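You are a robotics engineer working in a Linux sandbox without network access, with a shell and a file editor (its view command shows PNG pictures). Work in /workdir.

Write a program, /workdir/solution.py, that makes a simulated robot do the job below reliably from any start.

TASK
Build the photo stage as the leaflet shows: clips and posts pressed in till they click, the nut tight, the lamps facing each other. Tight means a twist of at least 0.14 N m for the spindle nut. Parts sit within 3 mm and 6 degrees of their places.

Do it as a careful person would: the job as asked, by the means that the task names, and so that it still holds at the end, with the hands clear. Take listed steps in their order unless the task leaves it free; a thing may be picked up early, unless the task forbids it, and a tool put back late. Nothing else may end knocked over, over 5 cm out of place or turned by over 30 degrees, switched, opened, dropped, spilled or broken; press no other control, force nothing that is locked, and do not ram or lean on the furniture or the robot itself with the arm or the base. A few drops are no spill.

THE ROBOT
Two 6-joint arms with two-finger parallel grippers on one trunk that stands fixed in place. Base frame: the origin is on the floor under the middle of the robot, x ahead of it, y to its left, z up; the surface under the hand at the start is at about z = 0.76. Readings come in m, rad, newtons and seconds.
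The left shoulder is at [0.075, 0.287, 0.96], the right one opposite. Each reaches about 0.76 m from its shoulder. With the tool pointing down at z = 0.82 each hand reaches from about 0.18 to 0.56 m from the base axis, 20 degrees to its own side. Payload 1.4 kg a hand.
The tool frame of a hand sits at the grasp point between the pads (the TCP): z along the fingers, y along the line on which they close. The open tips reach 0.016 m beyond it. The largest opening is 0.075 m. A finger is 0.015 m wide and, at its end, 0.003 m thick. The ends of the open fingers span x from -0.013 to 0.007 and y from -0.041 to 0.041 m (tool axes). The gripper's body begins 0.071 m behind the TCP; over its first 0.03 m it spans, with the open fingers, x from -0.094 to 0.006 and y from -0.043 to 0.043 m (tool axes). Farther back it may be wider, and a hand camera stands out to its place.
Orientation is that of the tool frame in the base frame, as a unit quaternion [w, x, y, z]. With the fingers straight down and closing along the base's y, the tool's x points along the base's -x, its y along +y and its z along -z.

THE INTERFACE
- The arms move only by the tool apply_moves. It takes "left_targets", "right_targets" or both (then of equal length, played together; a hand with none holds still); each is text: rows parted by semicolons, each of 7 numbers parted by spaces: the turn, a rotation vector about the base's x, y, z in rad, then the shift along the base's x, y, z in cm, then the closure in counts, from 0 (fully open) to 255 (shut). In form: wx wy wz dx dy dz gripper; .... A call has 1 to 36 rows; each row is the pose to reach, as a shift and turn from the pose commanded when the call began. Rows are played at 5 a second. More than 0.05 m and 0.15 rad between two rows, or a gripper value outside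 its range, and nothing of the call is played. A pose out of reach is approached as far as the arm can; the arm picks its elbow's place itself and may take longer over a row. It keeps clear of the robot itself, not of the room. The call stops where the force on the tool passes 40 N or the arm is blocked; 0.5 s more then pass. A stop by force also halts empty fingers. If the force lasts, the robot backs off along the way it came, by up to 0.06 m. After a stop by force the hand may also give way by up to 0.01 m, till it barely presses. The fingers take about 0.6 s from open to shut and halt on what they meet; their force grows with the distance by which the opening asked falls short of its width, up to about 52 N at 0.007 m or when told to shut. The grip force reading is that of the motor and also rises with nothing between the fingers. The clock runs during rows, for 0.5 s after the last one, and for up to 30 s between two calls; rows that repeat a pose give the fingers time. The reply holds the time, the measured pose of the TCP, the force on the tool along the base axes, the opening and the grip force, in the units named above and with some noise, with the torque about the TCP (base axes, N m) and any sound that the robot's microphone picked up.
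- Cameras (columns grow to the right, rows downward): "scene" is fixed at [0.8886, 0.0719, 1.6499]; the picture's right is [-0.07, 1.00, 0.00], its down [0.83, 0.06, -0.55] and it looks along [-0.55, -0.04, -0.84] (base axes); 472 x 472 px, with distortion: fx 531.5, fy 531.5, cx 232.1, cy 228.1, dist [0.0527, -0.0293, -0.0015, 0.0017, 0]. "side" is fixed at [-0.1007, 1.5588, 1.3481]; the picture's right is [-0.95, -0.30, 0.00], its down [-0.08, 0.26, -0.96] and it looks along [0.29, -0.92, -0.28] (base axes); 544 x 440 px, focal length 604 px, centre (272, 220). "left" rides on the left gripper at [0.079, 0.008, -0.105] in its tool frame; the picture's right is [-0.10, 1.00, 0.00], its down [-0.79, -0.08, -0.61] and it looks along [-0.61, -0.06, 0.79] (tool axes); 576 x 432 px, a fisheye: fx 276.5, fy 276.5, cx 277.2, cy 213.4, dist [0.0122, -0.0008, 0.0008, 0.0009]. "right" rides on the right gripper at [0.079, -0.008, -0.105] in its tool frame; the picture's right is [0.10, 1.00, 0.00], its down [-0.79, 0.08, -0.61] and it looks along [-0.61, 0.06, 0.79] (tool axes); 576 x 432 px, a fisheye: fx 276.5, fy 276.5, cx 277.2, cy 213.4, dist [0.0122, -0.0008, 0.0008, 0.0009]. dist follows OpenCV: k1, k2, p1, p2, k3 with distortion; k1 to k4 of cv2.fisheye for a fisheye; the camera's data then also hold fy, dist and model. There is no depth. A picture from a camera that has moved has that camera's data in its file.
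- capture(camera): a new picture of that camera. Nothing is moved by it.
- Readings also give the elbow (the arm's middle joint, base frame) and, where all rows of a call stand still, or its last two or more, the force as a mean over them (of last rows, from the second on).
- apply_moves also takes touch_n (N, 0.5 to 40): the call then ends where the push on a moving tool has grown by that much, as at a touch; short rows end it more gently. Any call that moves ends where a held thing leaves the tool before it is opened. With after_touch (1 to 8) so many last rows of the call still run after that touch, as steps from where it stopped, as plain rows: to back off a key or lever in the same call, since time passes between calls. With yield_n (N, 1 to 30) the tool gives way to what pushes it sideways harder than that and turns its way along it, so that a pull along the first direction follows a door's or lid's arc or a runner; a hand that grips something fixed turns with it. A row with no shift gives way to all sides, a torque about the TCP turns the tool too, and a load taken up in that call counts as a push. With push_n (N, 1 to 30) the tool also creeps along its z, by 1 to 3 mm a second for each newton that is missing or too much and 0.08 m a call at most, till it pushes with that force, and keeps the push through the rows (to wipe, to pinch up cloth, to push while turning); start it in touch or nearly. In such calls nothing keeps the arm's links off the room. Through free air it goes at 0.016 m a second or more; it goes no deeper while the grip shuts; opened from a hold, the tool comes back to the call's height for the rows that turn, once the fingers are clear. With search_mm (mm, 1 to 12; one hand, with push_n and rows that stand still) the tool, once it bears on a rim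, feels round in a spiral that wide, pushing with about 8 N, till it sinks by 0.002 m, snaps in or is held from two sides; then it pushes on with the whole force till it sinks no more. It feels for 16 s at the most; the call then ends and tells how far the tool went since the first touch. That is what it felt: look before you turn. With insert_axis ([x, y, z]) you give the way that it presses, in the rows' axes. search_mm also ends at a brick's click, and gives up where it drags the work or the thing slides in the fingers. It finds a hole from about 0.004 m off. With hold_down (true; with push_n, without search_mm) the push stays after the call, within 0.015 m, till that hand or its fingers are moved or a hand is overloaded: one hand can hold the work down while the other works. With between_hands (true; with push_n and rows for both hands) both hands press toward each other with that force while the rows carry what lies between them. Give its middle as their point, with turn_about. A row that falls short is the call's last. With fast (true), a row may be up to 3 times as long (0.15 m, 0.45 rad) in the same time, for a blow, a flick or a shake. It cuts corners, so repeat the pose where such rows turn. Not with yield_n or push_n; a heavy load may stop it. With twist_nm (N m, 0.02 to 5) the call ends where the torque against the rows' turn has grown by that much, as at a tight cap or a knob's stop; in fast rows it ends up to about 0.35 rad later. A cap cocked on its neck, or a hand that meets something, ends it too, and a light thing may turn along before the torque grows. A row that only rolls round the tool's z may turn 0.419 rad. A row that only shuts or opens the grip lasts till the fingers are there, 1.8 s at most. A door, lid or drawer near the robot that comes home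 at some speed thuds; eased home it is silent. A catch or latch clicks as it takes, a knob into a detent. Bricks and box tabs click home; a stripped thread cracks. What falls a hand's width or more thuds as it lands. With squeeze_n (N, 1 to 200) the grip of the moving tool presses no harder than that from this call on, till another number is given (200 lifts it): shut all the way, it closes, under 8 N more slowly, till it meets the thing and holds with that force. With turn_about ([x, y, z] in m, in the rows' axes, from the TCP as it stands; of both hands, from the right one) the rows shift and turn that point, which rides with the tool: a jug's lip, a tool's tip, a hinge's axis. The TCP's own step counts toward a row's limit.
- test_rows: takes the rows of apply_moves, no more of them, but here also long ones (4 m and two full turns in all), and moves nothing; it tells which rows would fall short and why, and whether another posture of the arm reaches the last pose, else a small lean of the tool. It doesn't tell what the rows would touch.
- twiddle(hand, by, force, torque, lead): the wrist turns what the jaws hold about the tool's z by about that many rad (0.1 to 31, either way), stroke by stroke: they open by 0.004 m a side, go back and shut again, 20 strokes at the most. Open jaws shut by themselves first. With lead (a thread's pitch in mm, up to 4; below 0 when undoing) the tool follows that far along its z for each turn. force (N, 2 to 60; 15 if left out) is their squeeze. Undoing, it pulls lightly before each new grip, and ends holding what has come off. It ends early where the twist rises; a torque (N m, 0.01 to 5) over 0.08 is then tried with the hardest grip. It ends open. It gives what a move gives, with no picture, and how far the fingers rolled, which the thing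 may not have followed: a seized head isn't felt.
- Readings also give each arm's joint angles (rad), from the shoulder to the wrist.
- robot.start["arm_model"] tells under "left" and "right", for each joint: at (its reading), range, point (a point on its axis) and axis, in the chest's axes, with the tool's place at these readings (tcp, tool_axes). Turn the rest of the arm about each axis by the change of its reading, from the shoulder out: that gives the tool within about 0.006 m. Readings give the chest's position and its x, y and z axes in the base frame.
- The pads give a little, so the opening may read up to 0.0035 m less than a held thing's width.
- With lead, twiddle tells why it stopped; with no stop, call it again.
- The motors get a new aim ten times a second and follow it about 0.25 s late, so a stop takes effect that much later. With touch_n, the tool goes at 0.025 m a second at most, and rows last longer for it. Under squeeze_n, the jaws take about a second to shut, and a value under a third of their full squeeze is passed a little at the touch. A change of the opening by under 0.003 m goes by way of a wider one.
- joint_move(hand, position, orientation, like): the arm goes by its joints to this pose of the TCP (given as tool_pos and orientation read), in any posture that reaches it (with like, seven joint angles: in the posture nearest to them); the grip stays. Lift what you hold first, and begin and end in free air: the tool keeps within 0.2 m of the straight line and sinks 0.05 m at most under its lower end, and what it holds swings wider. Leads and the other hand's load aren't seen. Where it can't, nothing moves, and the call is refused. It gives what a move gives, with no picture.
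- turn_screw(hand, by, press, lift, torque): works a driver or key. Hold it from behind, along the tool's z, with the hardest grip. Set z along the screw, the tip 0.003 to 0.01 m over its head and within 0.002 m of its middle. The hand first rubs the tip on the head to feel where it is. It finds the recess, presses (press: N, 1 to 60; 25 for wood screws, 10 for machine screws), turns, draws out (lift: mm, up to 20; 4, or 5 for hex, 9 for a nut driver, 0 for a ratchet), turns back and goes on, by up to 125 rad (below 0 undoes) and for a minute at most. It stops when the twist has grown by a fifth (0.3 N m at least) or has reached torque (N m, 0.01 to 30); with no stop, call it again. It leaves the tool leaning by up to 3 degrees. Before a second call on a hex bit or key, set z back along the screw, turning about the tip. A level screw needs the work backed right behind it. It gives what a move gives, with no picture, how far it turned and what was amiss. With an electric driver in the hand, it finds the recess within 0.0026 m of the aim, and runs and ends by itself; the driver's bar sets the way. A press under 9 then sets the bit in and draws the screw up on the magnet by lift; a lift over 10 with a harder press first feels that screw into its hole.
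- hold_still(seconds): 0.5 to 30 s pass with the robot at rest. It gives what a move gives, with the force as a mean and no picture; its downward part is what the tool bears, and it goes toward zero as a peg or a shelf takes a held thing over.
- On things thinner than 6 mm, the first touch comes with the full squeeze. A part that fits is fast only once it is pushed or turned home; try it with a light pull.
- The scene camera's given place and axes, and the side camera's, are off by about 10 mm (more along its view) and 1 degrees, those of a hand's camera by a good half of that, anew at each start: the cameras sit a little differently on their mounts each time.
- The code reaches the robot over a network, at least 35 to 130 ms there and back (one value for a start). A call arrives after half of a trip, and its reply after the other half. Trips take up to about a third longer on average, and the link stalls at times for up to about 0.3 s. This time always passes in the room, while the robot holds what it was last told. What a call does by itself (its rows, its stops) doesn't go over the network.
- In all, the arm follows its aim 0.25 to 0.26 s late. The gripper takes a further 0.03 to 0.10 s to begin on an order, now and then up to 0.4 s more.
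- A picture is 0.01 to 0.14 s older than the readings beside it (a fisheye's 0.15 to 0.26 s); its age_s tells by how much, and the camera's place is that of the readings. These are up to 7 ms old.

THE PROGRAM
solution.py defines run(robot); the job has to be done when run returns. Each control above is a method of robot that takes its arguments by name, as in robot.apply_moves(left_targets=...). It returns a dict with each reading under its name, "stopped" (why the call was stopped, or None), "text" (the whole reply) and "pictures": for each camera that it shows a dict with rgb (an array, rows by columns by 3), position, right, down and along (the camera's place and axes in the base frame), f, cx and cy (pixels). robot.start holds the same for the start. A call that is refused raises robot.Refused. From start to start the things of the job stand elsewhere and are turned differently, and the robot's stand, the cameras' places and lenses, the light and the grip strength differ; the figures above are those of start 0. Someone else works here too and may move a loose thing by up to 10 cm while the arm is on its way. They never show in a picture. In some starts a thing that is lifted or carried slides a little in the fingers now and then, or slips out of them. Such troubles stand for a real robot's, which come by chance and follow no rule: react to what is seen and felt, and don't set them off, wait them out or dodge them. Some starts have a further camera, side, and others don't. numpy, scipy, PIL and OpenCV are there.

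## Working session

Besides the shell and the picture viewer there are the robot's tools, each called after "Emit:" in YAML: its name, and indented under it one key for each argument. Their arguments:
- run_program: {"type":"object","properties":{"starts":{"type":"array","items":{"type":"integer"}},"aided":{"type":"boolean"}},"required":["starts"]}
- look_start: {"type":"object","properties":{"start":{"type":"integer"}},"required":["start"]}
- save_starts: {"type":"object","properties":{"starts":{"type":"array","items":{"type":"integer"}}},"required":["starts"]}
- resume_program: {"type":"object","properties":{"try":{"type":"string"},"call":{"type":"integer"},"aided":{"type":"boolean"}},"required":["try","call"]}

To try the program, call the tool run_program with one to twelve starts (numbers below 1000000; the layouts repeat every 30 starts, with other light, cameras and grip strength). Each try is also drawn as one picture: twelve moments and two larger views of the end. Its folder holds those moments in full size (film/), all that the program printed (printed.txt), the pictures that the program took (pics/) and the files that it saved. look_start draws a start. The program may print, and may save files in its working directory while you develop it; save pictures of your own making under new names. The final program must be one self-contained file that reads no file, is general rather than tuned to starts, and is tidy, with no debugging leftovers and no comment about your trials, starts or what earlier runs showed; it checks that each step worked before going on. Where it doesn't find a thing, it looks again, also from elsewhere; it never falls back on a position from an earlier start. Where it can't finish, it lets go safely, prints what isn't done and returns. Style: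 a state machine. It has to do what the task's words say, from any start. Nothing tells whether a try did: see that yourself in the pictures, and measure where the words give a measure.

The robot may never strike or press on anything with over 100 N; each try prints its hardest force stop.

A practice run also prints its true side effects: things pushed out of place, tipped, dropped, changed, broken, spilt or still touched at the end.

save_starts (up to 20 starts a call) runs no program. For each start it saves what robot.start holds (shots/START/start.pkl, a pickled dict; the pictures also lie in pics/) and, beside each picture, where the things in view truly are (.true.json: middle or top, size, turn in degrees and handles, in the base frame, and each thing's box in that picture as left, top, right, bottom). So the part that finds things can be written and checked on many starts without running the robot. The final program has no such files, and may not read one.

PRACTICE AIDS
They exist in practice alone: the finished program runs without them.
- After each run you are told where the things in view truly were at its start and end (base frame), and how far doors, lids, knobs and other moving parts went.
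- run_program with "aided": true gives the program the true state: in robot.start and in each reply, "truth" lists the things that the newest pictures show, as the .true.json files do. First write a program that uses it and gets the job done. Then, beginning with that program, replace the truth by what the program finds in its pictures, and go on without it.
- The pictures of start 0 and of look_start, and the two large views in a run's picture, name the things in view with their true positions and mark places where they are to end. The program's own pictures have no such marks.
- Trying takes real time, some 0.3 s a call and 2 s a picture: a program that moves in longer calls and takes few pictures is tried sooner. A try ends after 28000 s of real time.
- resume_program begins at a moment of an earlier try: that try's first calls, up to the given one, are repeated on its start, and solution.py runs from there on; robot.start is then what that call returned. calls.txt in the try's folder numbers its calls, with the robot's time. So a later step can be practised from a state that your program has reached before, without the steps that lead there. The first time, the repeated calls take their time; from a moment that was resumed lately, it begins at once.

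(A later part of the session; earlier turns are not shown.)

```bash
cd /workdir/src; cat body.py survey.py search.py
```

```text
# ---------------------------------------------------------------- moving and looking

class Lost(Trouble):
    """A part is not where it was thought to be."""


def park_pose(hand):
    return tool_pose([0.28, 0.47 * SIDE[hand], 1.05], 0.6 * SIDE[hand], 0.4)


class Body:
    """The robot with what it knows: free moves, exact moves and pictures."""

    def __init__(self, robot):
        self.robot = robot
        self.arms = {hand: Arm(robot, hand) for hand in HANDS}
        for hand in HANDS:
            self.arms[hand].mate = self.arms[OTHER[hand]]
        self.world = World(self.arms)
        self.chance = np.random.default_rng(0)

    def load(self, hand):
        return next((t for t in self.world.things if t.found and t.parent == hand), None)

    def lost(self, thing, how):
        """Forgets a thing but for where it was last, and gives the trouble to raise."""
        self.world.put(thing, None, self.world.pose(thing), spread(30, 30, 50, 50))
        thing.found = False
        return Lost('the %s %s' % (thing.name, how))

    def check_hold(self, hand):
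        if self.load(hand) and self.arms[hand].width < EMPTY:
            raise self.lost(self.load(hand), 'has left the %s hand' % hand)

    def joints_for(self, hand, T):
        q = self.world.joints_for(hand, T)
        if leeway(q) < -0.04:
            raise Trouble('out of reach of the %s hand' % hand)
        return q

    def travel(self, hand, q, width=None, but=(), polite=True):
        """Goes to joint angles by a free way, opening to a width; politely, the other hand first makes room."""
        arm, grip = self.arms[hand], None if width is None else counts(width)
        width = max(arm.width, width or 0)
        if polite:
            self.make_room(hand, [q])
        for _ in range(3):
            way = Room(self.world, hand, but).route(arm.q, q, width)
            if way is None and polite:
                self.park(OTHER[hand])
                way = Room(self.world, hand, but).route(arm.q, q, width)
            if way is None:
                raise Trouble('no free way for the %s hand' % hand)
            goals = []
            for a, b in zip(way, way[1:]):
                n = int(np.abs((b - a) * [0.5, 0.5, 0.45, 0.25, 0.2, 0.2]).max() / 0.026) + 2
                goals += [a + (b - a) * (0.5 - 0.5 * np.cos(np.pi * (i + 1) / n)) for i in range(n)]
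            done = arm.follow(goals, grip)
            self.world.age()
            self.check_hold(hand)
            if done and np.abs(arm.strain).max() < 0.02:
                return
            if done:
                arm.anchor()
            elif self.world.tool(hand)[2, 3] < 0.95:
                self.lift(hand, 0.03)
        if np.abs(arm.q - q).max() > 0.06:
            raise Trouble('the %s hand was stopped on its way' % hand)

    def travel_to(self, hand, T, width=None, but=(), polite=True):
        self.travel(hand, self.joints_for(hand, T), width, but, polite)

    def park(self, hand):
        if gap(self.world.tool(hand), park_pose(hand))[0] > 0.05:
            self.travel_to(hand, park_pose(hand), polite=False)

    def make_room(self, hand, postures):
        """Parks the other hand if it is near any of these postures."""
        room = Room(self.world, hand)
        if any(balls_gap(room.balls(hand, q, self.world.rough_tool(hand, q), OPENING, room.load), room.other) < 0.04
               for q in postures):
            self.park(OTHER[hand])

    def glide(self, hand, T, step=0.012):
        """Moves a tool along a straight line."""
        start = self.world.tool(hand)
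        far, turn = gap(start, T)
        n = int(max(far / step, turn / 0.06)) + 2
        done = self.arms[hand].follow([self.joints_for(hand, between(start, T, 0.5 - 0.5 * np.cos(np.pi * (i + 1) / n)))
                                       for i in range(n)])
        self.world.age()
        self.check_hold(hand)
        return done

    def reach(self, hand, T, within=0.0018):
        """Glides to a pose, again if need be; gives the miss that is left."""
        for _ in range(4):
            self.glide(hand, T, 0.008)
            miss = np.linalg.norm(self.miss(hand, T, (0, 0, 0.008))[3:])
            if miss < within or np.abs(self.arms[hand].strain * STIFFNESS).max() > 2.0:
                break
        return miss

    def touch_down(self, hand, T):
        """Lowers a hand to T, where it or its load is to meet what lies under it."""
        for beyond in (0.002, 0.005):
            self.glide(hand, shifted(T, -beyond * UP), 0.006)
            if self.miss(hand, T, (0, 0, 0.012))[5] > -0.0008:
                break

    def lift(self, hand, height):
        """Raises a tool straight up, by less where the arm is too short."""
        T = self.world.tool(hand)
        for h in np.arange(height, 0.004, -0.005):
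            if leeway(self.world.joints_for(hand, shifted(T, h * UP))) > -0.02:
                return self.glide(hand, shifted(T, h * UP), 0.009)
        return self.dip(hand, -height)

    def miss(self, hand, T, point):
        """The nudge that would take a tool to the pose T, about a point that rides with it."""
        return offset(T @ pose(None, point), self.world.tool(hand) @ pose(None, point))

    def slopes(self, hand, point, q=None):
        q = (self.arms[hand].q if q is None else q) + self.world.errors[hand][OFFSETS]
        return jacobian(hand, q, apply(forward(hand, q), point))

    def foresee(self, hand, T, point):
        """The miss and the slopes that there will be once the shoulder has dipped a point to its height in T."""
        world, q = self.world, self.arms[hand].q.copy()
        start = inv(world.rough_tool(hand, q)) @ world.tool(hand) @ pose(None, point)
        for _ in range(3):
            e, J = offset(T @ pose(None, point), world.rough_tool(hand, q) @ start), self.slopes(hand, point, q)
            q[1] += e[5] / J[5, 1]
        return e, J

    def line_up(self, hand, T, point, within, turn_matters=True):
        """Sets the other joints so that a dip of the shoulder brings the tool to T; gives the miss that is left."""
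        arm = self.arms[hand]
        weights = 1 / np.array([0.025, 0.025, 0.012 if turn_matters else 0.2, within, within, within])
        arm.ease()
        for attempt in range(10):
            e, J = self.foresee(hand, T, point)
            if np.linalg.norm(e * weights) < 1.1 + 0.08 * attempt or attempt == 9:
                break
            choices = []
            for joints in itertools.product((0, 1), (1,), (0, 1), (0, 1), (0, 1), (0, 1)):
                k, dq = np.flatnonzero(joints), np.zeros(6)
                dq[k] = np.linalg.lstsq((J * weights[:, None])[:, k], e * weights, rcond=None)[0]
                cost = np.linalg.norm((J @ dq - e) * weights) + np.dot(joints, [0.7, 0, 1.0, 0.25, 0.15, 0.1])
                choices += [(cost, dq, np.array(joints, bool) & (np.arange(6) != 1))] if len(k) > 1 else []
            _, dq, joints = min(choices, key=lambda choice: choice[0])
            sinks = -(J[5] * joints) @ dq
            if sinks > 0.002 and -self.miss(hand, T, point)[5] - sinks < 0.009:
                arm.dip(sinks / J[5, 1], 0.01)
            arm.swing(arm.q + dq, joints)
            self.check_hold(hand)
        self.world.age()
        return np.linalg.norm(e[3:])

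    def dip(self, hand, depth, point=(0, 0, 0)):
        """Lowers a point on the shoulder's arc (or raises it, for a depth below zero)."""
        lever = -self.slopes(hand, point)[5, 1]
        done = self.arms[hand].dip(depth / lever, 0.003 / lever)
        self.check_hold(hand)
        return done

    def push(self, hand, point, force, travel=0.0, wiggle=0.0, rows=5):
        """Presses a point down with a force and along some way, while the wrist may wiggle it."""
        arm, J, T = self.arms[hand], self.slopes(hand, point), self.world.tool(hand)
        ends = [self.world.joints_for(hand, shifted(T, -d * UP)) for d in (0, max(travel, 0.001))]
        way = np.zeros(6) if ends[0] is None or ends[1] is None else (ends[1] - ends[0]) / max(travel, 0.001)
        ahead, back = arm.band(arm.q)
        goal = arm.q + np.where(way > 0, ahead, -back) * np.minimum(np.abs(way), 1) - J[5] * force / STIFFNESS
        aims = []
        for i in range(1, rows + 1):
            phase, fade = i * np.pi / 3, min(1, i / 2, (rows - i) / 3)
            shake = wiggle * fade * np.array([0, 0, 0, 0.02 * np.cos(phase), 0.016 * np.sin(phase), 0.016 * np.cos(phase / 2)])
            aims.append(arm.aim + (goal - arm.aim) * min(1, i / 3) + way * travel * min(1, i / (rows - 1)) + shake)
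        done = arm.send(aims)
        self.check_hold(hand)
        return done

    def look(self, hand):
        """A picture from a hand at rest, with where its camera and both hands were."""
        arm = self.arms[hand]
        for _ in range(4):
            before = arm.q
            arm.rest(1)
            if np.abs(arm.q - before).max() < 0.0025:
                break
        self.world.age()
        self.check_hold(hand)
        view = View(self.robot.capture(camera=hand)['pictures'][hand])
        view.hand = hand
        self.place(view)
        return view

    def place(self, view):
        view.cam, view.hands = self.world.camera(view.hand), self.world.bodies()[:2]
        view.free = uncovered(view)


# ---------------------------------------------------------------- getting one's bearings

class Surveyor(Body):
    """Learns the arms' errors from pictures of the base."""

    def __init__(self, robot):
        super().__init__(robot)
        self.base, self.board = self.world.add('base'), self.world.add('board')
        self.shots = []

    def calibrate_mount(self, hand):
        for lean, y in ((1.0, 0.25), (1.2, 0.4), (0.8, 0.15), (1.4, 0.3)):
            self.travel_to(hand, tool_pose([0.42, y * SIDE[hand], 1.1], 0, lean))
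            if self.world.check_mount(self.look(hand)):
                return

    def sight_base(self, view, searching):
        """Takes in the base from a picture; searching, also where it is far from where it was thought to be."""
        world, base, cam = self.world, self.base, self.world.camera(view.hand)
        matches = [world.match(view, base)] if base.found else []
        if searching and not any(m.quality > 0.75 for m in matches):
            for T in base_guesses(view, cam):
                guess = fit(view, cam, base.solids, T, spread(2, 1, 3, 5), world.bodies(base))
                if guess.quality > 0.6 and not base.found:
                    world.put(base, None, pose(rz(heading_of(guess.T)), np.r_[guess.T[:2, 3], BASE_TOP]),
                              spread(0.05, 10, 50, 0.3))
                if guess.quality > 0.6:
                    matches.append(world.match(view, base, guess.T, False))
        best = max(matches, key=lambda m: m.quality, default=None)
        if best is None or best.quality < 0.6 or best.count < 60:
            return False
        world.believe(view, base, best)
        return True

    def shoot(self, hand):
        """A picture that is kept, with the arm's state, to be gone over again."""
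        view = self.look(hand)
        self.shots.append((view, {h: copy.copy(arm) for h, arm in self.arms.items()}))
        return view

    def overlook(self, hand, target, near=0.28):
        """Goes high over a place, to look down on it as steeply as may be; tells whether it could."""
        room = Room(self.world, hand, other=False)
        views = [(unit(target - (T @ MOUNTS[hand])[:3, 3])[2] + 0.1 * abs(q[5]), q)
                 for q, T in viewpoints(self.world, hand, target, near, near + 0.09, self.chance, 500, (-0.1, 0.7))
                 if T[2, 3] > 0.95]
        for _, q in sorted(views, key=lambda view: view[0]):
            if room.clearance(q, OPENING, far=0.05) > 0.04:
                self.park(OTHER[hand])
                self.travel(hand, q, OPENING)
                return True
        return False

    def find_base(self, hand):
        """Looks down on the table here and there until the base shows."""
        places = [np.array([x, y, BASE_TOP]) for x, y in ((0.47, 0.1), (0.47, -0.05), (0.47, 0.25), (0.35, 0.1),
                                                          (0.58, 0.1), (0.45, -0.2), (0.4, 0.35))]
        for place in [self.base.T[:3, 3]] * self.base.found + places:
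            if self.overlook(hand, place, 0.33) and self.sight_base(self.shoot(hand), True):
                return
        raise Trouble('the base is not to be seen')

    def calibrate(self, hand, count=7):
        """Looks at the base from postures that lie far apart."""
        self.find_base(hand)
        room, middle = Room(self.world, hand), self.base.T[:3, 3]
        choices = [q for q, T in viewpoints(self.world, hand, middle, 0.24, 0.36, self.chance, 400)
                   if T[2, 3] > 0.94 and T[0, 3] < middle[0] + 0.03 and room.clearance(q, OPENING, far=0.05) > 0.04]
        tried, taken, scale = [self.arms[hand].q], 1, np.array([2, 1.5, 1.5, 1, 1, 0.5])
        while taken < count and len(tried) < 2 * count and choices:
            tried.append(choices.pop(cdist(choices * scale, tried * scale).min(1).argmax()))
            self.travel(hand, tried[-1])
            taken += self.sight_base(self.shoot(hand), True)
        if taken < 4:
            raise Trouble('too few pictures of the base')

    def review(self):
        """Goes over the kept pictures again, now that the errors are roughly known."""
        world, now = self.world, dict(self.arms)
        for hand in HANDS:
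            k = np.delete(world.k[hand], MOUNT)
            world.P[k], world.P[:, k] = 0, 0
            world.P[k, k] = (np.delete(ARM_SPREAD, MOUNT) * 0.7) ** 2
        world.put(self.base, None, self.base.T, spread(0.05, 1, 5, 0.3))
        for searching in (True, False):
            for view, arms in self.shots:
                self.arms.update(arms)
                world.age()
                self.sight_base(view, searching)
                self.place(view)
        self.arms.update(now)
        world.age()

    def survey(self, places):
        """Pictures from over some places, each taken by the nearer hand if it can."""
        views = []
        for place in sorted(places, key=lambda place: place[1]):
            for hand in sorted(HANDS, key=lambda hand: np.linalg.norm(shoulder(hand) - place)):
                if self.overlook(hand, place):
                    views.append(self.look(hand))
                    self.sight_base(views[-1], False)
                    self.place(views[-1])
                    break
        return views


# ---------------------------------------------------------------- finding the kit and its parts

# kind: (paint, height of its patch, radius of the patch's hole, radius of the patch)
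PATCHES = {'ring': ('blue', 0.009, 0.0121, 0.0235), 'platter': ('white', 0.005, 0, 0.06), 'nut': ('brass', 0.008, 0, 0.013),
           'plinth': ('red', 0.02, 0, 0.027), 'clip': ('yellow', 0.012, 0, 0.015), 'orange': ('orange', 0.005, 0, 0.022),
           'blue': ('blue', 0.005, 0, 0.022)}
# kind: (height of its outline, half its length, half its width)
OBLONGS = {'lamp': (0.034, 0.018, 0.023), 'post': (0.008, 0.04, 0.007)}
# where the racks hold things, in the board's frame (mm, degrees)
RACKED = {'post': ((112, -172, 2.5, 0), (112, -208, 2.5, 0)), 'orange': ((35, -261, 0, 90),), 'blue': ((35, -197, 0, 90),),
          'backdrop': ((55, 293, 0, 0),)}
# the least score at which a guess is believed, in the order in which the kinds are looked for
LEAST = {'backdrop': 0.7, 'post': 0.4, 'orange': 0.75, 'blue': 0.75, 'platter': 0.55, 'plinth': 0.85, 'ring': 0.5,
         'clip': 0.8, 'nut': 0.7, 'lamp': 0.42, 'base': 0.4, 'board': 0.2}
# places to look at, in the board's frame
SURVEY = ((-0.1, 0.1, 0), (-0.08, 0.27, 0), (0.12, 0.24, 0), (-0.1, -0.1, 0), (-0.08, -0.28, 0), (0.12, -0.22, 0))


class Finder(Surveyor):
    """Finds the kit and its parts in pictures."""

    def standing(self, but=None):
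        return [(t.solids, self.world.pose(t)) for t in self.world.things
                if t.found and t is not but and t.parent not in HANDS]

    def bearers(self):
        return [(t.solids, self.world.pose(t)) for t in self.world.things
                if t.found and (t in (self.base, self.board) or t.parent is self.base and t.name == 'platter')]

    def occupied(self, kind, T):
        middle = apply(T, kind.middle)
        return any(s.depth(apply(inv(self.world.pose(t)), middle)) < 0.004
                   for t in self.world.things if t.found and t.kind.holds and (t.parent is None or t.kind is kind)
                   for s in t.solids)

    def find_board(self, views):
        ground, kind, others, guesses = Ground(views, WHOLE_TABLE), self.board.kind, self.standing(self.board), []
        for point, yaw, _ in ground.peaks(ground.racks(), 2, 0.04):
            T = pose(rz(yaw), np.r_[point[:2], BOARD])
            some = zip(*(best_views(views, apply(T, s.middle), others, 3) for s in kind.solids[1:4]))
            some = [view for three in some for view in three]
            slid = [Guess(kind, T @ pose(None, (0, y, 0)), spread(0.1, 1.5, 4, 0.5)) for y in np.arange(-3, 4) * 0.008]
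            guesses += [likeliest(slid, some, others)] if some else []
        best = max(guesses, key=lambda guess: guess.score, default=None)
        if best is not None and best.score > LEAST['board']:
            self.world.put(self.board, None, best.T, spread(0.1, 0.3, 1.5, 0.5))

    def in_nest(self, thing, views, seats):
        """Guesses at a thing in the racks' places and in some seats."""
        racks = [self.world.pose(self.board) @ pose(rz(np.radians(yaw)), np.array([x, y, z]) / 1000)
                 for x, y, z, yaw in RACKED.get(thing.name, ())]
        others, cov = self.standing(thing), spread(0.7 if thing.name == 'post' else 2.5, 1, 2.2, 0.7)
        nests = [(T, best_views(views, apply(T, thing.kind.middle), others, 5)) for T in racks + list(seats)]
        return [likeliest([Guess(thing.kind, T, cov)], some, others) for T, some in nests if some]

    def lying_at(self, thing, views, point, yaws=None):
        """The best guess at a thing that lies about a point in any of its ways."""
        kind, others, guesses = thing.kind, self.standing(thing), []
        for rest in kind.rests:
            period = 2 * np.pi / (len(kind.turns) if abs(rest[2, 2]) > 0.9 else 1)
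            for yaw in np.arange(0, period - 0.01, np.pi / 6) if yaws is None else yaws:
                cov = about(spread(5, 9 if yaws is None else 5, 2.5, 3), -rz(yaw) @ rest[:3, :3] @ kind.middle)
                odd = rest[2, 2] < 0.9 and thing.name in ('lamp', 'plinth')
                guesses.append(Guess(kind, pose(rz(yaw), point) @ rest, cov, 0.08 * odd))
        some = best_views(views, point + 0.012 * UP, others, 5)
        if not some:
            return None
        best = likeliest(guesses, some, others)
        leaning = Guess(kind, best.T, about(spread(14, 6, 2, 3), -best.T[:3, :3] @ kind.middle), best.handicap + 0.02)
        return max(best, likeliest([leaning], some, others), key=lambda guess: guess.score)

    def on_table(self, thing, views, area):
        """Guesses at a thing that lies somewhere in an area."""
        world, ground = self.world, Ground(views, area, self.bearers())
        if thing.name in OBLONGS:
            votes = ground.oblongs(OBLONGS[thing.name][0], OBLONGS[thing.name][1:])
        elif thing.name in PATCHES:
            votes = ground.spots(*PATCHES[thing.name])
        else:
            return []
        taken = [(apply(world.pose(t), t.kind.middle), min(0.8 * t.kind.size, 0.02)) for t in world.things
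                 if t.found and t.kind.holds]
        guesses = [self.lying_at(thing, views, point, yaw + np.arange(4) * np.pi / 2 if thing.name in OBLONGS else None)
                   for point, yaw, _ in ground.peaks(votes, 7 if thing.name in OBLONGS else 4, 0.025, taken)]
        return [guess for guess in guesses if guess]

    def settle(self, thing, guess):
        """Notes a thing as found; one that lies about flat on a level ground is taken to lie just so."""
        kind, T, cov = thing.kind, guess.T, guess.cov + spread(0.5, 1, 1.5, 1)
        for rest, turn in itertools.product(kind.rests, kind.turns):
            up = guess.T[:3, :3] @ (rest @ turn)[2, :3]
            R = rot(np.cross(up, UP)) @ guess.T[:3, :3]
            flat = pose(R, apply(guess.T, kind.middle) - R @ kind.middle)
            if up[2] > np.cos(0.07):
                points = apply(flat, kind.skin)
                floor = floor_at(self.bearers(), points[:, :2])
                clear = points[:, 2].min() - floor.max()
                if abs(clear) < 0.004 and np.mean(floor > floor.max() - 0.001) > 0.8:
                    T, cov = shifted(flat, -clear * UP), spread(0.4, 2, 2, 0.5)
                break
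        self.world.put(thing, None, T, cov)

    def find(self, name, views, area, seats=(), leniency=1.0):
        """Looks for the missing things of one kind, first where they belong and then in an area."""
        missing = [t for t in self.world.things if t.name == name and not t.found]
        for search in (lambda: self.in_nest(missing[0], views, seats), lambda: self.on_table(missing[0], views, area)):
            for guess in sorted(search() if missing else [], key=lambda guess: -guess.score):
                if missing and guess.score > leniency * LEAST[name] and not self.occupied(guess.kind, guess.T):
                    self.settle(missing.pop(0), guess)

    def find_all(self, views=(), seats=(), leniency=1.0, scatter=0.0):
        """Looks over the whole kit, for the board and for all that is missing."""
        places = SURVEY + scatter * self.chance.uniform(-1, 1, (len(SURVEY), 3)) * [1, 1, 0]
        middle = self.board.T if self.board.found else shifted(self.base.T, (BOARD - BASE_TOP) * UP)
        views = list(views) + self.survey(apply(middle, places))
        self.find_board(views)
        if not self.board.found:
            raise Trouble('the board is not to be seen')
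        for name in LEAST:
            self.find(name, views, WHOLE_TABLE, [T for kind, T in seats if kind == name], leniency)

    def seek(self, thing, seat):
        """Looks for a thing around where it was last, then all over the table, again and again."""
        last = apply(thing.T, thing.kind.middle)
        if last[2] > TABLE - 0.02:
            turns = self.chance.uniform(0, 2) + np.arange(3) * 2.1
            views = self.survey([np.r_[last[:2], BOARD] + 0.08 * rz(turn)[:, 0] for turn in turns])
            self.find(thing.name, views, (last[:2] - 0.14, last[:2] + 0.14), [seat])
        for leniency in (1.0, 0.8):
            if not thing.found:
                self.find_all((), [(thing.name, seat)], leniency, 0.06)
        if not thing.found:
            raise Trouble('the %s is not to be found' % thing.name)

    def observe(self, view, thing, move=None):
        """Takes in a thing from a picture if it shows there; by the spread move, if it clearly fits better so."""
        def shows(match):
            return match.quality >= 0.5 and match.count >= 20 and match.score > 0.7 * LEAST[thing.name]

        match = self.world.match(view, thing)
        if move is not None:
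            other = self.world.match(view, thing, move=move)
            if shows(other) and other.score > 1.1 * match.score + 0.04:
                self.world.loosen(thing, move)
                match = other
        if shows(match):
            self.world.believe(view, thing, match)
        return shows(match)

    def mistaken(self, view, thing):
        """A lamp looks much the same from all sides: turns it if it looks rather like a turned one."""
        guesses = [Guess(thing.kind, self.world.pose(thing) @ pose(rz(i * np.pi / 2)), spread(1, 4, 2, 1.5)) for i in range(4)]
        for guess in guesses:
            guess.test(view, self.standing(thing))
        best = np.argmax([guess.score + 0.07 * (i == 0) for i, guess in enumerate(guesses)])
        if best and guesses[best].score > LEAST['lamp']:
            thing.T = thing.T @ pose(rz(best * np.pi / 2))
            return True
        return False
```

```bash
cd /workdir/src; cat skills.py fitter.py
```

```text
# ---------------------------------------------------------------- handling parts

GRIP_FORCE = 40
SLIDE = np.diag(np.r_[np.radians([0.7, 4, 0.7]), 0.003, 0.0003, 0.003] ** 2)


def nearest_turn(kind, P, wanted):
    """The pose that looks the same as P and is nearest to a wanted one."""
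    if not kind.round:
        return min((P @ turn for turn in kind.turns), key=lambda T: gap(T, wanted)[1])
    M = (inv(P) @ wanted)[:3, :3]
    return P @ pose(rz(np.arctan2(M[1, 0] - M[0, 1], M[0, 0] + M[1, 1])))


class Handler(Finder):
    """Takes parts, passes them on and puts them down."""

    def __init__(self, robot):
        super().__init__(robot)
        self.grasp = None

    def present_grasp(self, thing):
        return Grasp(inv(thing.T), self.grasp.point, self.grasp.width, flat=self.grasp.flat, rough=self.grasp.rough)

    def close_on(self, thing, hand, grasp):
        """Shuts the fingers, which square the part up and centre it; if they have it, notes it as held."""
        world, arm = self.world, self.arms[hand]
        T = inv(world.tool(hand)) @ world.pose(thing)
        arm.shut(GRIP_FORCE / 2 if grasp.rough else GRIP_FORCE)
        if not max(0.5 * grasp.width if grasp.rough else grasp.width - 0.005, EMPTY) < arm.width < grasp.width + 0.004:
            return False
        R = rot(np.cross(T[:3, :3] @ grasp.T[:3, 1], [0, 1, 0])) @ T[:3, :3]
        cov = np.diag(np.r_[np.radians([1, 2, 1]), 0.0012, 0.0004, 0.0012] ** 2)
        world.put(thing, hand, pose(R, apply(T, grasp.point) * [1, 0, 1] - R @ grasp.point), about(cov, -R @ grasp.point))
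        self.grasp = grasp
        return True

    def inspect(self, view, thing):
        """Takes in a thing from a close picture before it is grasped."""
        if thing.parent is None:
            self.world.loosen(thing, spread(0.4, 2, 1.5, 0.4))
        if thing.name == 'lamp' and thing.parent is None:
            self.mistaken(view, thing)
        if not self.observe(view, thing, spread(2, 7, 5, 1)):
            raise self.lost(thing, 'is not where it was')

    def grip(self, thing, option):
        """Goes over a part, looks, and closes on it; gives False where the look calls for another grasp."""
        world, hand, arm = self.world, option.hand, self.arms[option.hand]
        grasp = option.grasp.turned(inv(world.pose(thing)) @ option.pose)
        before = world.pose(thing)
        self.make_room(hand, [self.joints_for(hand, before @ grasp.T)])
        self.travel_to(hand, shifted(before @ grasp.T, LIFT * UP), OPENING)
        self.inspect(self.look(hand), thing)
        grasp = grasp.turned(inv(world.pose(thing)) @ nearest_turn(thing.kind, world.pose(thing), before))
        T = world.pose(thing) @ grasp.T
        far, turn = gap(T, option.pose @ option.grasp.T)
        if far > 0.007 or turn > 0.12:
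            return False
        arm.open_to(grasp.opening)
        there = self.reach(hand, shifted(T, 0.006 * UP) if grasp.flat else T) < 0.005
        if there and grasp.flat:
            self.touch_down(hand, T)
        if not (there and self.close_on(thing, hand, grasp)):
            arm.open_to(grasp.opening)
            world.loosen(thing, spread(2, 5, 3, 1))
            raise Trouble('the %s hand did not get the %s' % (hand, thing.name))
        return True

    def look_at_load(self, view, thing):
        """Takes in a held part, which may have slid in the fingers."""
        slide = about(SLIDE, -thing.T[:3, :3] @ self.grasp.point)
        self.world.loosen(thing, slide / 16)
        return self.observe(view, thing, 4 * slide)

    def let_go(self, thing, parent, T, cov):
        hand = thing.parent
        self.arms[hand].ease()
        self.arms[hand].open_to(self.grasp.opening)
        self.world.put(thing, parent, T, cov)
        self.lift(hand, LIFT)

    def put_down(self, thing, P):
        """Sets a held part down; a roughly held one has turned in the fingers, and has to be looked for anew."""
        world, hand = self.world, thing.parent
        self.make_room(hand, [self.joints_for(hand, P @ inv(thing.T))])
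        self.travel_to(hand, shifted(P, 0.025 * UP) @ inv(thing.T))
        if not self.grasp.rough:
            self.look_at_load(self.look(hand), thing)
        self.reach(hand, shifted(P, 0.007 * UP) @ inv(thing.T), 0.003)
        self.touch_down(hand, P @ inv(thing.T))
        self.let_go(thing, None, pose(P[:3, :3], np.r_[world.pose(thing)[:2, 3], P[2, 3]]), spread(0.5, 3, 2, 0.5))
        thing.found = not self.grasp.rough

    def set_aside(self, thing):
        """Puts a held part down just as it is held, on a free place if one is in reach."""
        world, hand, P = self.world, thing.parent, self.world.pose(thing)
        foot = np.r_[apply(P, thing.kind.middle)[:2], apply(P, thing.kind.skin)[:, 2].min()]
        for spot in Planner(world, thing, self.board).spots():
            if leeway(world.joints_for(hand, shifted(P, spot - foot) @ inv(thing.T))) > 0.03:
                return self.put_down(thing, shifted(P, spot - foot))
        for _ in range(12):
            height = world.tool(hand)[2, 3]
            self.push(hand, (0, 0, 0), 2, 0.012)
            if world.tool(hand)[2, 3] > height - 0.004:
                break
        self.let_go(thing, None, world.pose(thing), spread(10, 10, 10, 10))

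    def hand_over(self, thing, option):
        world, giver, taker, grasp = self.world, thing.parent, option.hand, option.grasp
        self.travel_to(giver, option.pose @ inv(thing.T))
        self.look_at_load(self.look(giver), thing)
        self.travel_to(taker, backed(world.pose(thing) @ grasp.T, 0.045), grasp.opening, polite=False)
        seen = self.look_at_load(self.look(taker), thing)
        self.reach(taker, backed(world.pose(thing) @ grasp.T, 0.036))
        seen |= self.look_at_load(self.look(taker), thing)
        T, given = world.pose(thing) @ grasp.T, self.grasp
        if not (seen and self.reach(taker, T, 0.0015) < 0.004 and self.close_on(thing, taker, grasp)):
            self.arms[taker].open_to(grasp.opening)
            self.glide(taker, backed(T, 0.05))
            raise Trouble('the %s hand did not get the %s' % (taker, thing.name))
        self.arms[giver].open_to(given.opening)
        self.glide(giver, backed(world.tool(giver), 0.04))
        self.check_hold(taker)


# ---------------------------------------------------------------- fitting parts into their seats

# how far aside (mm) a part is set down at each try, and before which tries it is looked at
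PECKS = ((0, 0), (0, 0), (1.5, 0), (-1.5, 0), (0, 1.5), (0, -1.5), (0, 0), (2, 2), (-2, -2), (2, -2), (-2, 2))
LOOKS = (0, 1, 6)


class Fitter(Handler):
    """Brings held parts into their seats, and looks how they sit."""

    def host(self, step):
        return step.host.thing if step.host else self.base

    def goal(self, step):
        return self.world.pose(self.host(step)) @ step.seat

    def height(self, step):
        """How far a part is above its seat."""
        return (inv(self.goal(step)) @ self.world.pose(step.thing))[2, 3]

    def tool_at(self, step, height):
        """The pose of the tool at which the held part is at some height over its seat."""
        return shifted(self.world.pose(self.host(step)) @ step.turned, height * UP) @ inv(step.thing.T)

    def hover_pose(self, step):
        """The pose from which a dip of the shoulder brings the held part to the mouth of its seat."""
        hand = step.thing.parent
        q = self.joints_for(hand, self.tool_at(step, step.entry))
        up = q + np.eye(6)[1] * step.hover / jacobian(hand, q)[5, 1]
        return self.world.rough_tool(hand, up) @ inv(self.world.rough_tool(hand, q)) @ self.tool_at(step, step.entry)

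    def sight_stage(self, view, step):
        seen = self.observe(view, self.base, spread(0.05, 3, 4, 0.2))
        for mark in step.marks:
            self.observe(view, mark.thing, spread(0.3, 8, 0.2, 0.3) if mark.name == 'lamp' else None)
        return seen

    def sight(self, step, hands):
        """Looks at a held part and its seat; where the base doesn't show, it is looked for."""
        thing, seen = step.thing, False
        for hand in hands:
            view = self.look(hand)
            if thing.name == 'lamp' and hand == thing.parent and self.mistaken(view, thing):
                raise Trouble('the lamp is held the other way round')
            self.look_at_load(view, thing)
            seen |= self.sight_stage(view, step)
        if not seen and len(hands) > 1:
            self.world.loosen(self.base, spread(0, 15, 50, 0))
            self.lift(thing.parent, 0.06)
            self.find_base(OTHER[thing.parent])
            raise Trouble('the base was not where it had been')

    def watch(self, hand, step):
        """Brings a camera to see a held part and its seat from another side than the holder's camera does."""
        world, holder, thing = self.world, OTHER[hand], step.thing
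        point = self.goal(step)[:3, 3] + step.entry * UP
        room, own = Room(world, hand), unit(world.camera(holder)[:3, 3] - point)
        marks = np.concatenate([apply(world.pose(thing), thing.kind.skin[::len(thing.kind.skin) // 20 + 1]),
                                point + self.chance.normal(0, 0.004, (12, 3)) * [1, 1, 0]])
        hiding = [(finger_solids(round(self.arms[holder].width * 1000)), world.tool(holder))] + self.standing()
        views = []
        for q, T in viewpoints(world, hand, point + 0.01 * UP, 0.14, 0.4, self.chance, 1500, (-0.3, 1.1), 0.5):
            eye, over = (T @ MOUNTS[hand])[:3, 3], np.abs(apply(inv(self.board.T), T[:3, 3])[:2]) < (0.17, 0.32)
            way, far = unit(eye - point), np.linalg.norm(eye - point)
            if T[2, 3] > (0.84 if over.all() else 0.92):
                views.append((6 * far + abs(way @ own) + way[2] + 0.1 * np.abs(q - self.arms[hand].q).sum(), q, eye))
        best = None
        for cost, q, eye in sorted(views, key=lambda view: view[0])[:400]:
            if best and cost > best[0]:
                break
            if room.clearance(q, OPENING, far=0.035) > 0.03:
                rays, far = unit(marks - eye), np.linalg.norm(marks - eye, axis=1)
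                along = np.clip(rays @ (room.other[:, :3] - eye).T, 0, far[:, None])
                aside = np.linalg.norm(eye + along[..., None] * rays[:, None] - room.other[:, :3], axis=-1)
                cost += 3 * np.mean((cast(hiding, eye, rays)[0] < far - 0.012) | (aside < room.other[:, 3]).any(1))
                best = (cost, q) if not best or cost < best[0] else best
        if best is None or room.route(self.arms[hand].q, best[1], OPENING) is None:
            return False
        self.travel(hand, best[1], OPENING, polite=False)
        return True

    def check_room(self, step):
        """Makes sure that the hand, as it now holds the part, can bring it all the way home."""
        hand = step.thing.parent
        room = Room(self.world, hand, [step.thing], False)
        for height in (step.entry, 0.0025):
            T = self.tool_at(step, height)
            if room.clearance(self.joints_for(hand, T), self.grasp.width, T) < -0.001:
                raise Trouble('the %s has slid too far in the fingers' % step.title)

    def insert(self, step):
        """Lines a held part up with its seat by two cameras, and tries until it has gone in."""
        world, thing = self.world, step.thing
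        hand, arm = thing.parent, self.arms[thing.parent]
        world.loosen(self.base, spread(0, 0.2, 0.4, 0))
        self.make_room(hand, [self.joints_for(hand, T) for T in (self.hover_pose(step), self.tool_at(step, 0))])
        self.travel_to(hand, shifted(self.hover_pose(step), 0.008 * UP))
        arm.ease()
        self.sight(step, [hand])
        self.glide(hand, self.hover_pose(step))
        hands = [hand] + [OTHER[hand]] * self.watch(OTHER[hand], step)
        for attempt, aside in enumerate(PECKS):
            if attempt in LOOKS:
                self.aim_at(step, (0, 0), 0.001)
                self.sight(step, hands)
                self.check_room(step)
            if self.aim_at(step, aside, 0.0004) > 0.003:
                continue
            arm.heard = []
            self.dip(hand, self.height(step) - step.entry + 0.005, thing.T[:3, 3])
            if self.start_thread(step) if step.fix == 'screw' else self.enter(step) and self.slide_home(step):
                return
            if abs(self.height(step) - step.entry) < 0.004 and step.fix != 'screw':
                world.note_height(thing, self.host(step), step.entry - 0.0003 - self.height(step))
            arm.ease()
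            if self.height(step) < step.entry - 0.004:
                self.lift(hand, step.entry + 0.002 - self.height(step))
            self.dip(hand, self.height(step) - step.entry - step.hover, thing.T[:3, 3])
        raise Trouble('the %s does not go into its seat' % step.title)

    def aim_at(self, step, aside, within):
        thing = step.thing
        hand, point = thing.parent, thing.T[:3, 3]
        T = shifted(self.tool_at(step, step.entry), np.r_[aside, 0] / 1000)
        e = self.foresee(hand, T, point)[0]
        astray = abs(self.height(step) - step.entry - step.hover - 0.003) > 0.01
        if astray or np.linalg.norm(e[3:]) > 0.005 or np.linalg.norm(e[:3]) > 0.06:
            self.glide(hand, self.hover_pose(step))
        return self.line_up(hand, T, point, within, not thing.kind.round)

    def enter(self, step):
        """Wiggles a part that has met the rim; tells whether it is past it."""
        for force, wiggle in ((2, 1.5), (4, 3)):
            if self.height(step) > step.entry - 0.0045:
                self.push(step.thing.parent, step.thing.T[:3, 3], force, 0.003, wiggle, 12)
        return self.height(step) < step.entry - 0.0045

    def slide_home(self, step):
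        """Pushes a part on till it stops; gives False where it has gone past its seat, or stuck at the mouth."""
        hand, point = step.thing.parent, step.thing.T[:3, 3]
        stuck, height = 0, self.height(step)
        while stuck < 4 and not (step.fix == 'click' and self.arms[hand].clicked()):
            self.push(hand, point, (2, 4, 7, 10)[stuck], np.clip(height + 0.002, 0.002, 0.012), min(1.5 * stuck, 2.5),
                      12 if stuck else 6)
            moved, height = height - self.height(step), self.height(step)
            if height < -0.005:
                return False
            if moved < 0.0015:
                if height < 0.002 and step.fix != 'click':
                    break
                stuck += 1
        return height < step.entry - 0.007 or self.arms[hand].clicked()

    def release(self, step):
        self.let_go(step.thing, self.host(step), step.place, spread(0.8, 2.5, 0.3, 1.5))

    def press_top(self, step):
        """Presses on a part's top with the fingertips, harder and harder; tells whether it has clicked."""
        world, thing = self.world, step.thing
        planner = Planner(world, thing, self.board)
        options = planner.options(planner.alike(world.pose(thing)), 0.03, pokes_of(thing.kind))
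        if not options:
            return False
        hand, poke = options[0].hand, options[0].grasp.turned(inv(world.pose(thing)) @ options[0].pose)
        arm, tip = self.arms[hand], apply(inv(poke.T), poke.point)
        self.make_room(hand, [self.joints_for(hand, options[0].pose @ options[0].grasp.T)])
        self.travel_to(hand, shifted(world.pose(thing) @ poke.T, 0.025 * UP), 0.04)
        view = self.look(hand)
        self.sight_stage(view, step)
        self.observe(view, thing)
        arm.open_to(poke.width)
        self.reach(hand, shifted(world.pose(thing) @ poke.T, 0.008 * UP), 0.001)
        arm.heard = []
        for force, travel in ((3, 0.008), (8, 0.002), (13, 0.002), (18, 0.002)):
            if not arm.clicked() and self.miss(hand, world.pose(thing) @ poke.T, tip)[5] < 0.006:
                self.push(hand, tip, force, travel, 0.0, 6)
        arm.ease()
        self.lift(hand, 0.03)
        return arm.clicked()

    def turn_straight(self, step):
        """Turns a lamp on its post."""
        thing = step.thing
        planner = Planner(self.world, thing, self.board, step.troubles)
        options = planner.starts()
        if not options:
            raise Trouble('the %s is out of reach' % step.title)
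        if self.grip(thing, options[0]):
            self.reach(thing.parent, self.tool_at(step, 0), 0.001)
            self.release(step)

    def examine(self, step, views):
        """Takes in a seated part from pictures; tells whether any showed it."""
        seen = False
        for view in views:
            self.sight_stage(view, step)
            seen |= self.observe(view, step.thing, spread(2, 8, 3 if step.name == 'backdrop' else 0.5, 6))
        return seen

    def fault(self, step):
        """What is amiss with a seated part: 'place', 'turn' or None."""
        e = offset(self.world.pose(step.thing), nearest_turn(step.thing.kind, self.goal(step), self.world.pose(step.thing)))
        if e[5] > 0.0027 or np.linalg.norm(e[3:5]) > 0.0023 or np.linalg.norm(e[:2]) > 0.08:
            return 'place'
        return 'turn' if step.name == 'lamp' and abs(e[2]) > 0.05 else None


# ---------------------------------------------------------------- the nut

NOTCH = 0.05
# how far (rad) the wrist's roll is held back beyond its friction: 0.001 stands for 0.01 N m
SNUG, ENOUGH, TIGHT = 0.021, 0.023, 0.031
FREE_RUN, LONGEST_RUN = 28, 70


class NutFitter(Fitter):
    """Starts the nut on its thread, runs it down stroke by stroke, and tightens it."""

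    def __init__(self, robot):
        super().__init__(robot)
        self.run_down = 0.0

    def arcs(self, hand, P, G, width, yaws):
        """The runs of yaws, clockwise, through which a hand can turn the nut at P with the grasp G."""
        room = Room(self.world, hand, [t for t in self.world.things if t.name in ('nut', 'platter')], False)

        def free(yaw):
            T = P @ pose(rz(yaw)) @ G
            q, over = (self.world.joints_for(hand, shifted(T, h * UP), False) for h in (0, 0.03))
            return leeway(q) > 0.07 and leeway(over) > 0.01 and room.clearance(q, width, T, 0.01) > 0.008

        return [list(run) for ok, run in itertools.groupby(yaws, free) if ok]

    def circle(self, hand, P, G, yaws, sink=0.0):
        return [self.joints_for(hand, shifted(P, -sink * i / len(yaws) * UP) @ pose(rz(yaw)) @ G) for i, yaw in enumerate(yaws)]

    def start_thread(self, step):
        """Turns the nut, which lies on the spindle, and tries with a light pull whether the thread has caught."""
        world, nut = self.world, step.thing
        hand, arm, G = nut.parent, self.arms[nut.parent], inv(nut.T)
        self.push(hand, nut.T[:3, 3], 3, 0.002, 1.2, 9)
        arm.ease()
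        P = world.pose(nut)
        arcs = self.arcs(hand, P, G, self.grasp.width, np.arange(0, -2.05, -0.1))
        if abs(self.height(step) - step.entry) > 0.006 or not arcs or arcs[0][0] < 0:
            return False
        goals = self.circle(hand, P, G, arcs[0], 0.0015)
        self.make_room(hand, goals)
        arm.send(arm.lead(goals))
        arm.ease()
        height = self.height(step)
        self.dip(hand, -0.009, nut.T[:3, 3])
        self.run_down = -arcs[0][-1]
        return self.height(step) < height + 0.005

    def best_stroke(self, step):
        """The hand, the grasp and the yaws of the longest stroke."""
        strokes = []
        for hand, grasp in itertools.product(HANDS, grasps_of('nut')):
            if -0.1 < grasp.T[0, 2] < 0.5:
                G = shifted(grasp.T, 0.003 * UP)
                strokes += [(hand, G, arc) for arc in self.arcs(hand, self.goal(step), G, 0.046, np.arange(6.3, -6.3, -0.1))]
        if not strokes:
            raise Trouble('the spindle is out of reach')
        hand, G, arc = max(strokes, key=lambda stroke: min(len(stroke[2]), 40) - 25 * stroke[1][0, 2] ** 2)
        return hand, G, np.arange(arc[0], max(arc[-1], arc[0] - 4.2), -NOTCH)

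    def held_back(self, arm):
        return arm.q[5] - arm.aim[5] - arm.band(arm.q)[1, 5]

    def stroke(self, hand, P, G, yaws):
        """Grips the nut and turns it till the arc ends or the twist has risen; gives the turn and the last twist."""
        arm, careful = self.arms[hand], self.run_down > FREE_RUN - 3
        self.reach(hand, P @ pose(rz(yaws[0])) @ G)
        arm.shut(40 if careful else 30)
        if not 0.02 < arm.width < 0.03:
            raise Trouble('the fingers did not get the nut')
        goals, k, twist = self.circle(hand, P, G, yaws, 0.0005), 0, 0.0
        while k < len(goals) - 1 and twist < SNUG:
            k, last = min(k + (3 if self.run_down + k * NOTCH > FREE_RUN else 12), len(goals) - 1), k
            aims = arm.lead(goals[k:last:-2][::-1])
            arm.send(aims + aims[-1:])
            twist = self.held_back(arm)
        if twist >= SNUG:
            rate = (goals[k] - goals[k - 1]) / NOTCH
            for _ in range(8):
                if twist < TIGHT:
                    arm.send([arm.aim + rate * 0.025 * s for s in (0.5, 1, 1)])
                    twist = self.held_back(arm)
        arm.ease()
        arm.open_to(0.046)
        self.run_down += k * NOTCH
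        return k * NOTCH, twist

    def tighten(self, step):
        """Turns the nut until two grips in a row find it tight; gives the hand that did it."""
        hand, G, yaws = self.best_stroke(step)
        world, arm, tight = self.world, self.arms[hand], 0
        self.park(OTHER[hand])
        self.travel_to(hand, shifted(self.goal(step), 0.03 * UP) @ pose(rz(yaws[0])) @ G, 0.046)
        for count in range(40):
            if count % 4 == 0 or tight:
                world.loosen(self.base, spread(0, 2 if tight else 0.3, 1.0, 0))
                self.sight_stage(self.look(hand), step)
            turn, twist = self.stroke(hand, self.goal(step), G, yaws)
            tight = (twist >= ENOUGH) * (1 + tight * (turn < 0.5))
            if tight == 2 or self.run_down > LONGEST_RUN:
                break
            back = yaws[:round(turn / NOTCH) + 1:2][::-1]
            arm.follow(self.circle(hand, shifted(self.goal(step), 0.008 * UP), G, back))
        self.lift(hand, LIFT)
        world.loosen(self.base, spread(0, 3, 2, 0))
        if tight < 2:
            raise Trouble('the nut does not get tight')
        return hand
```

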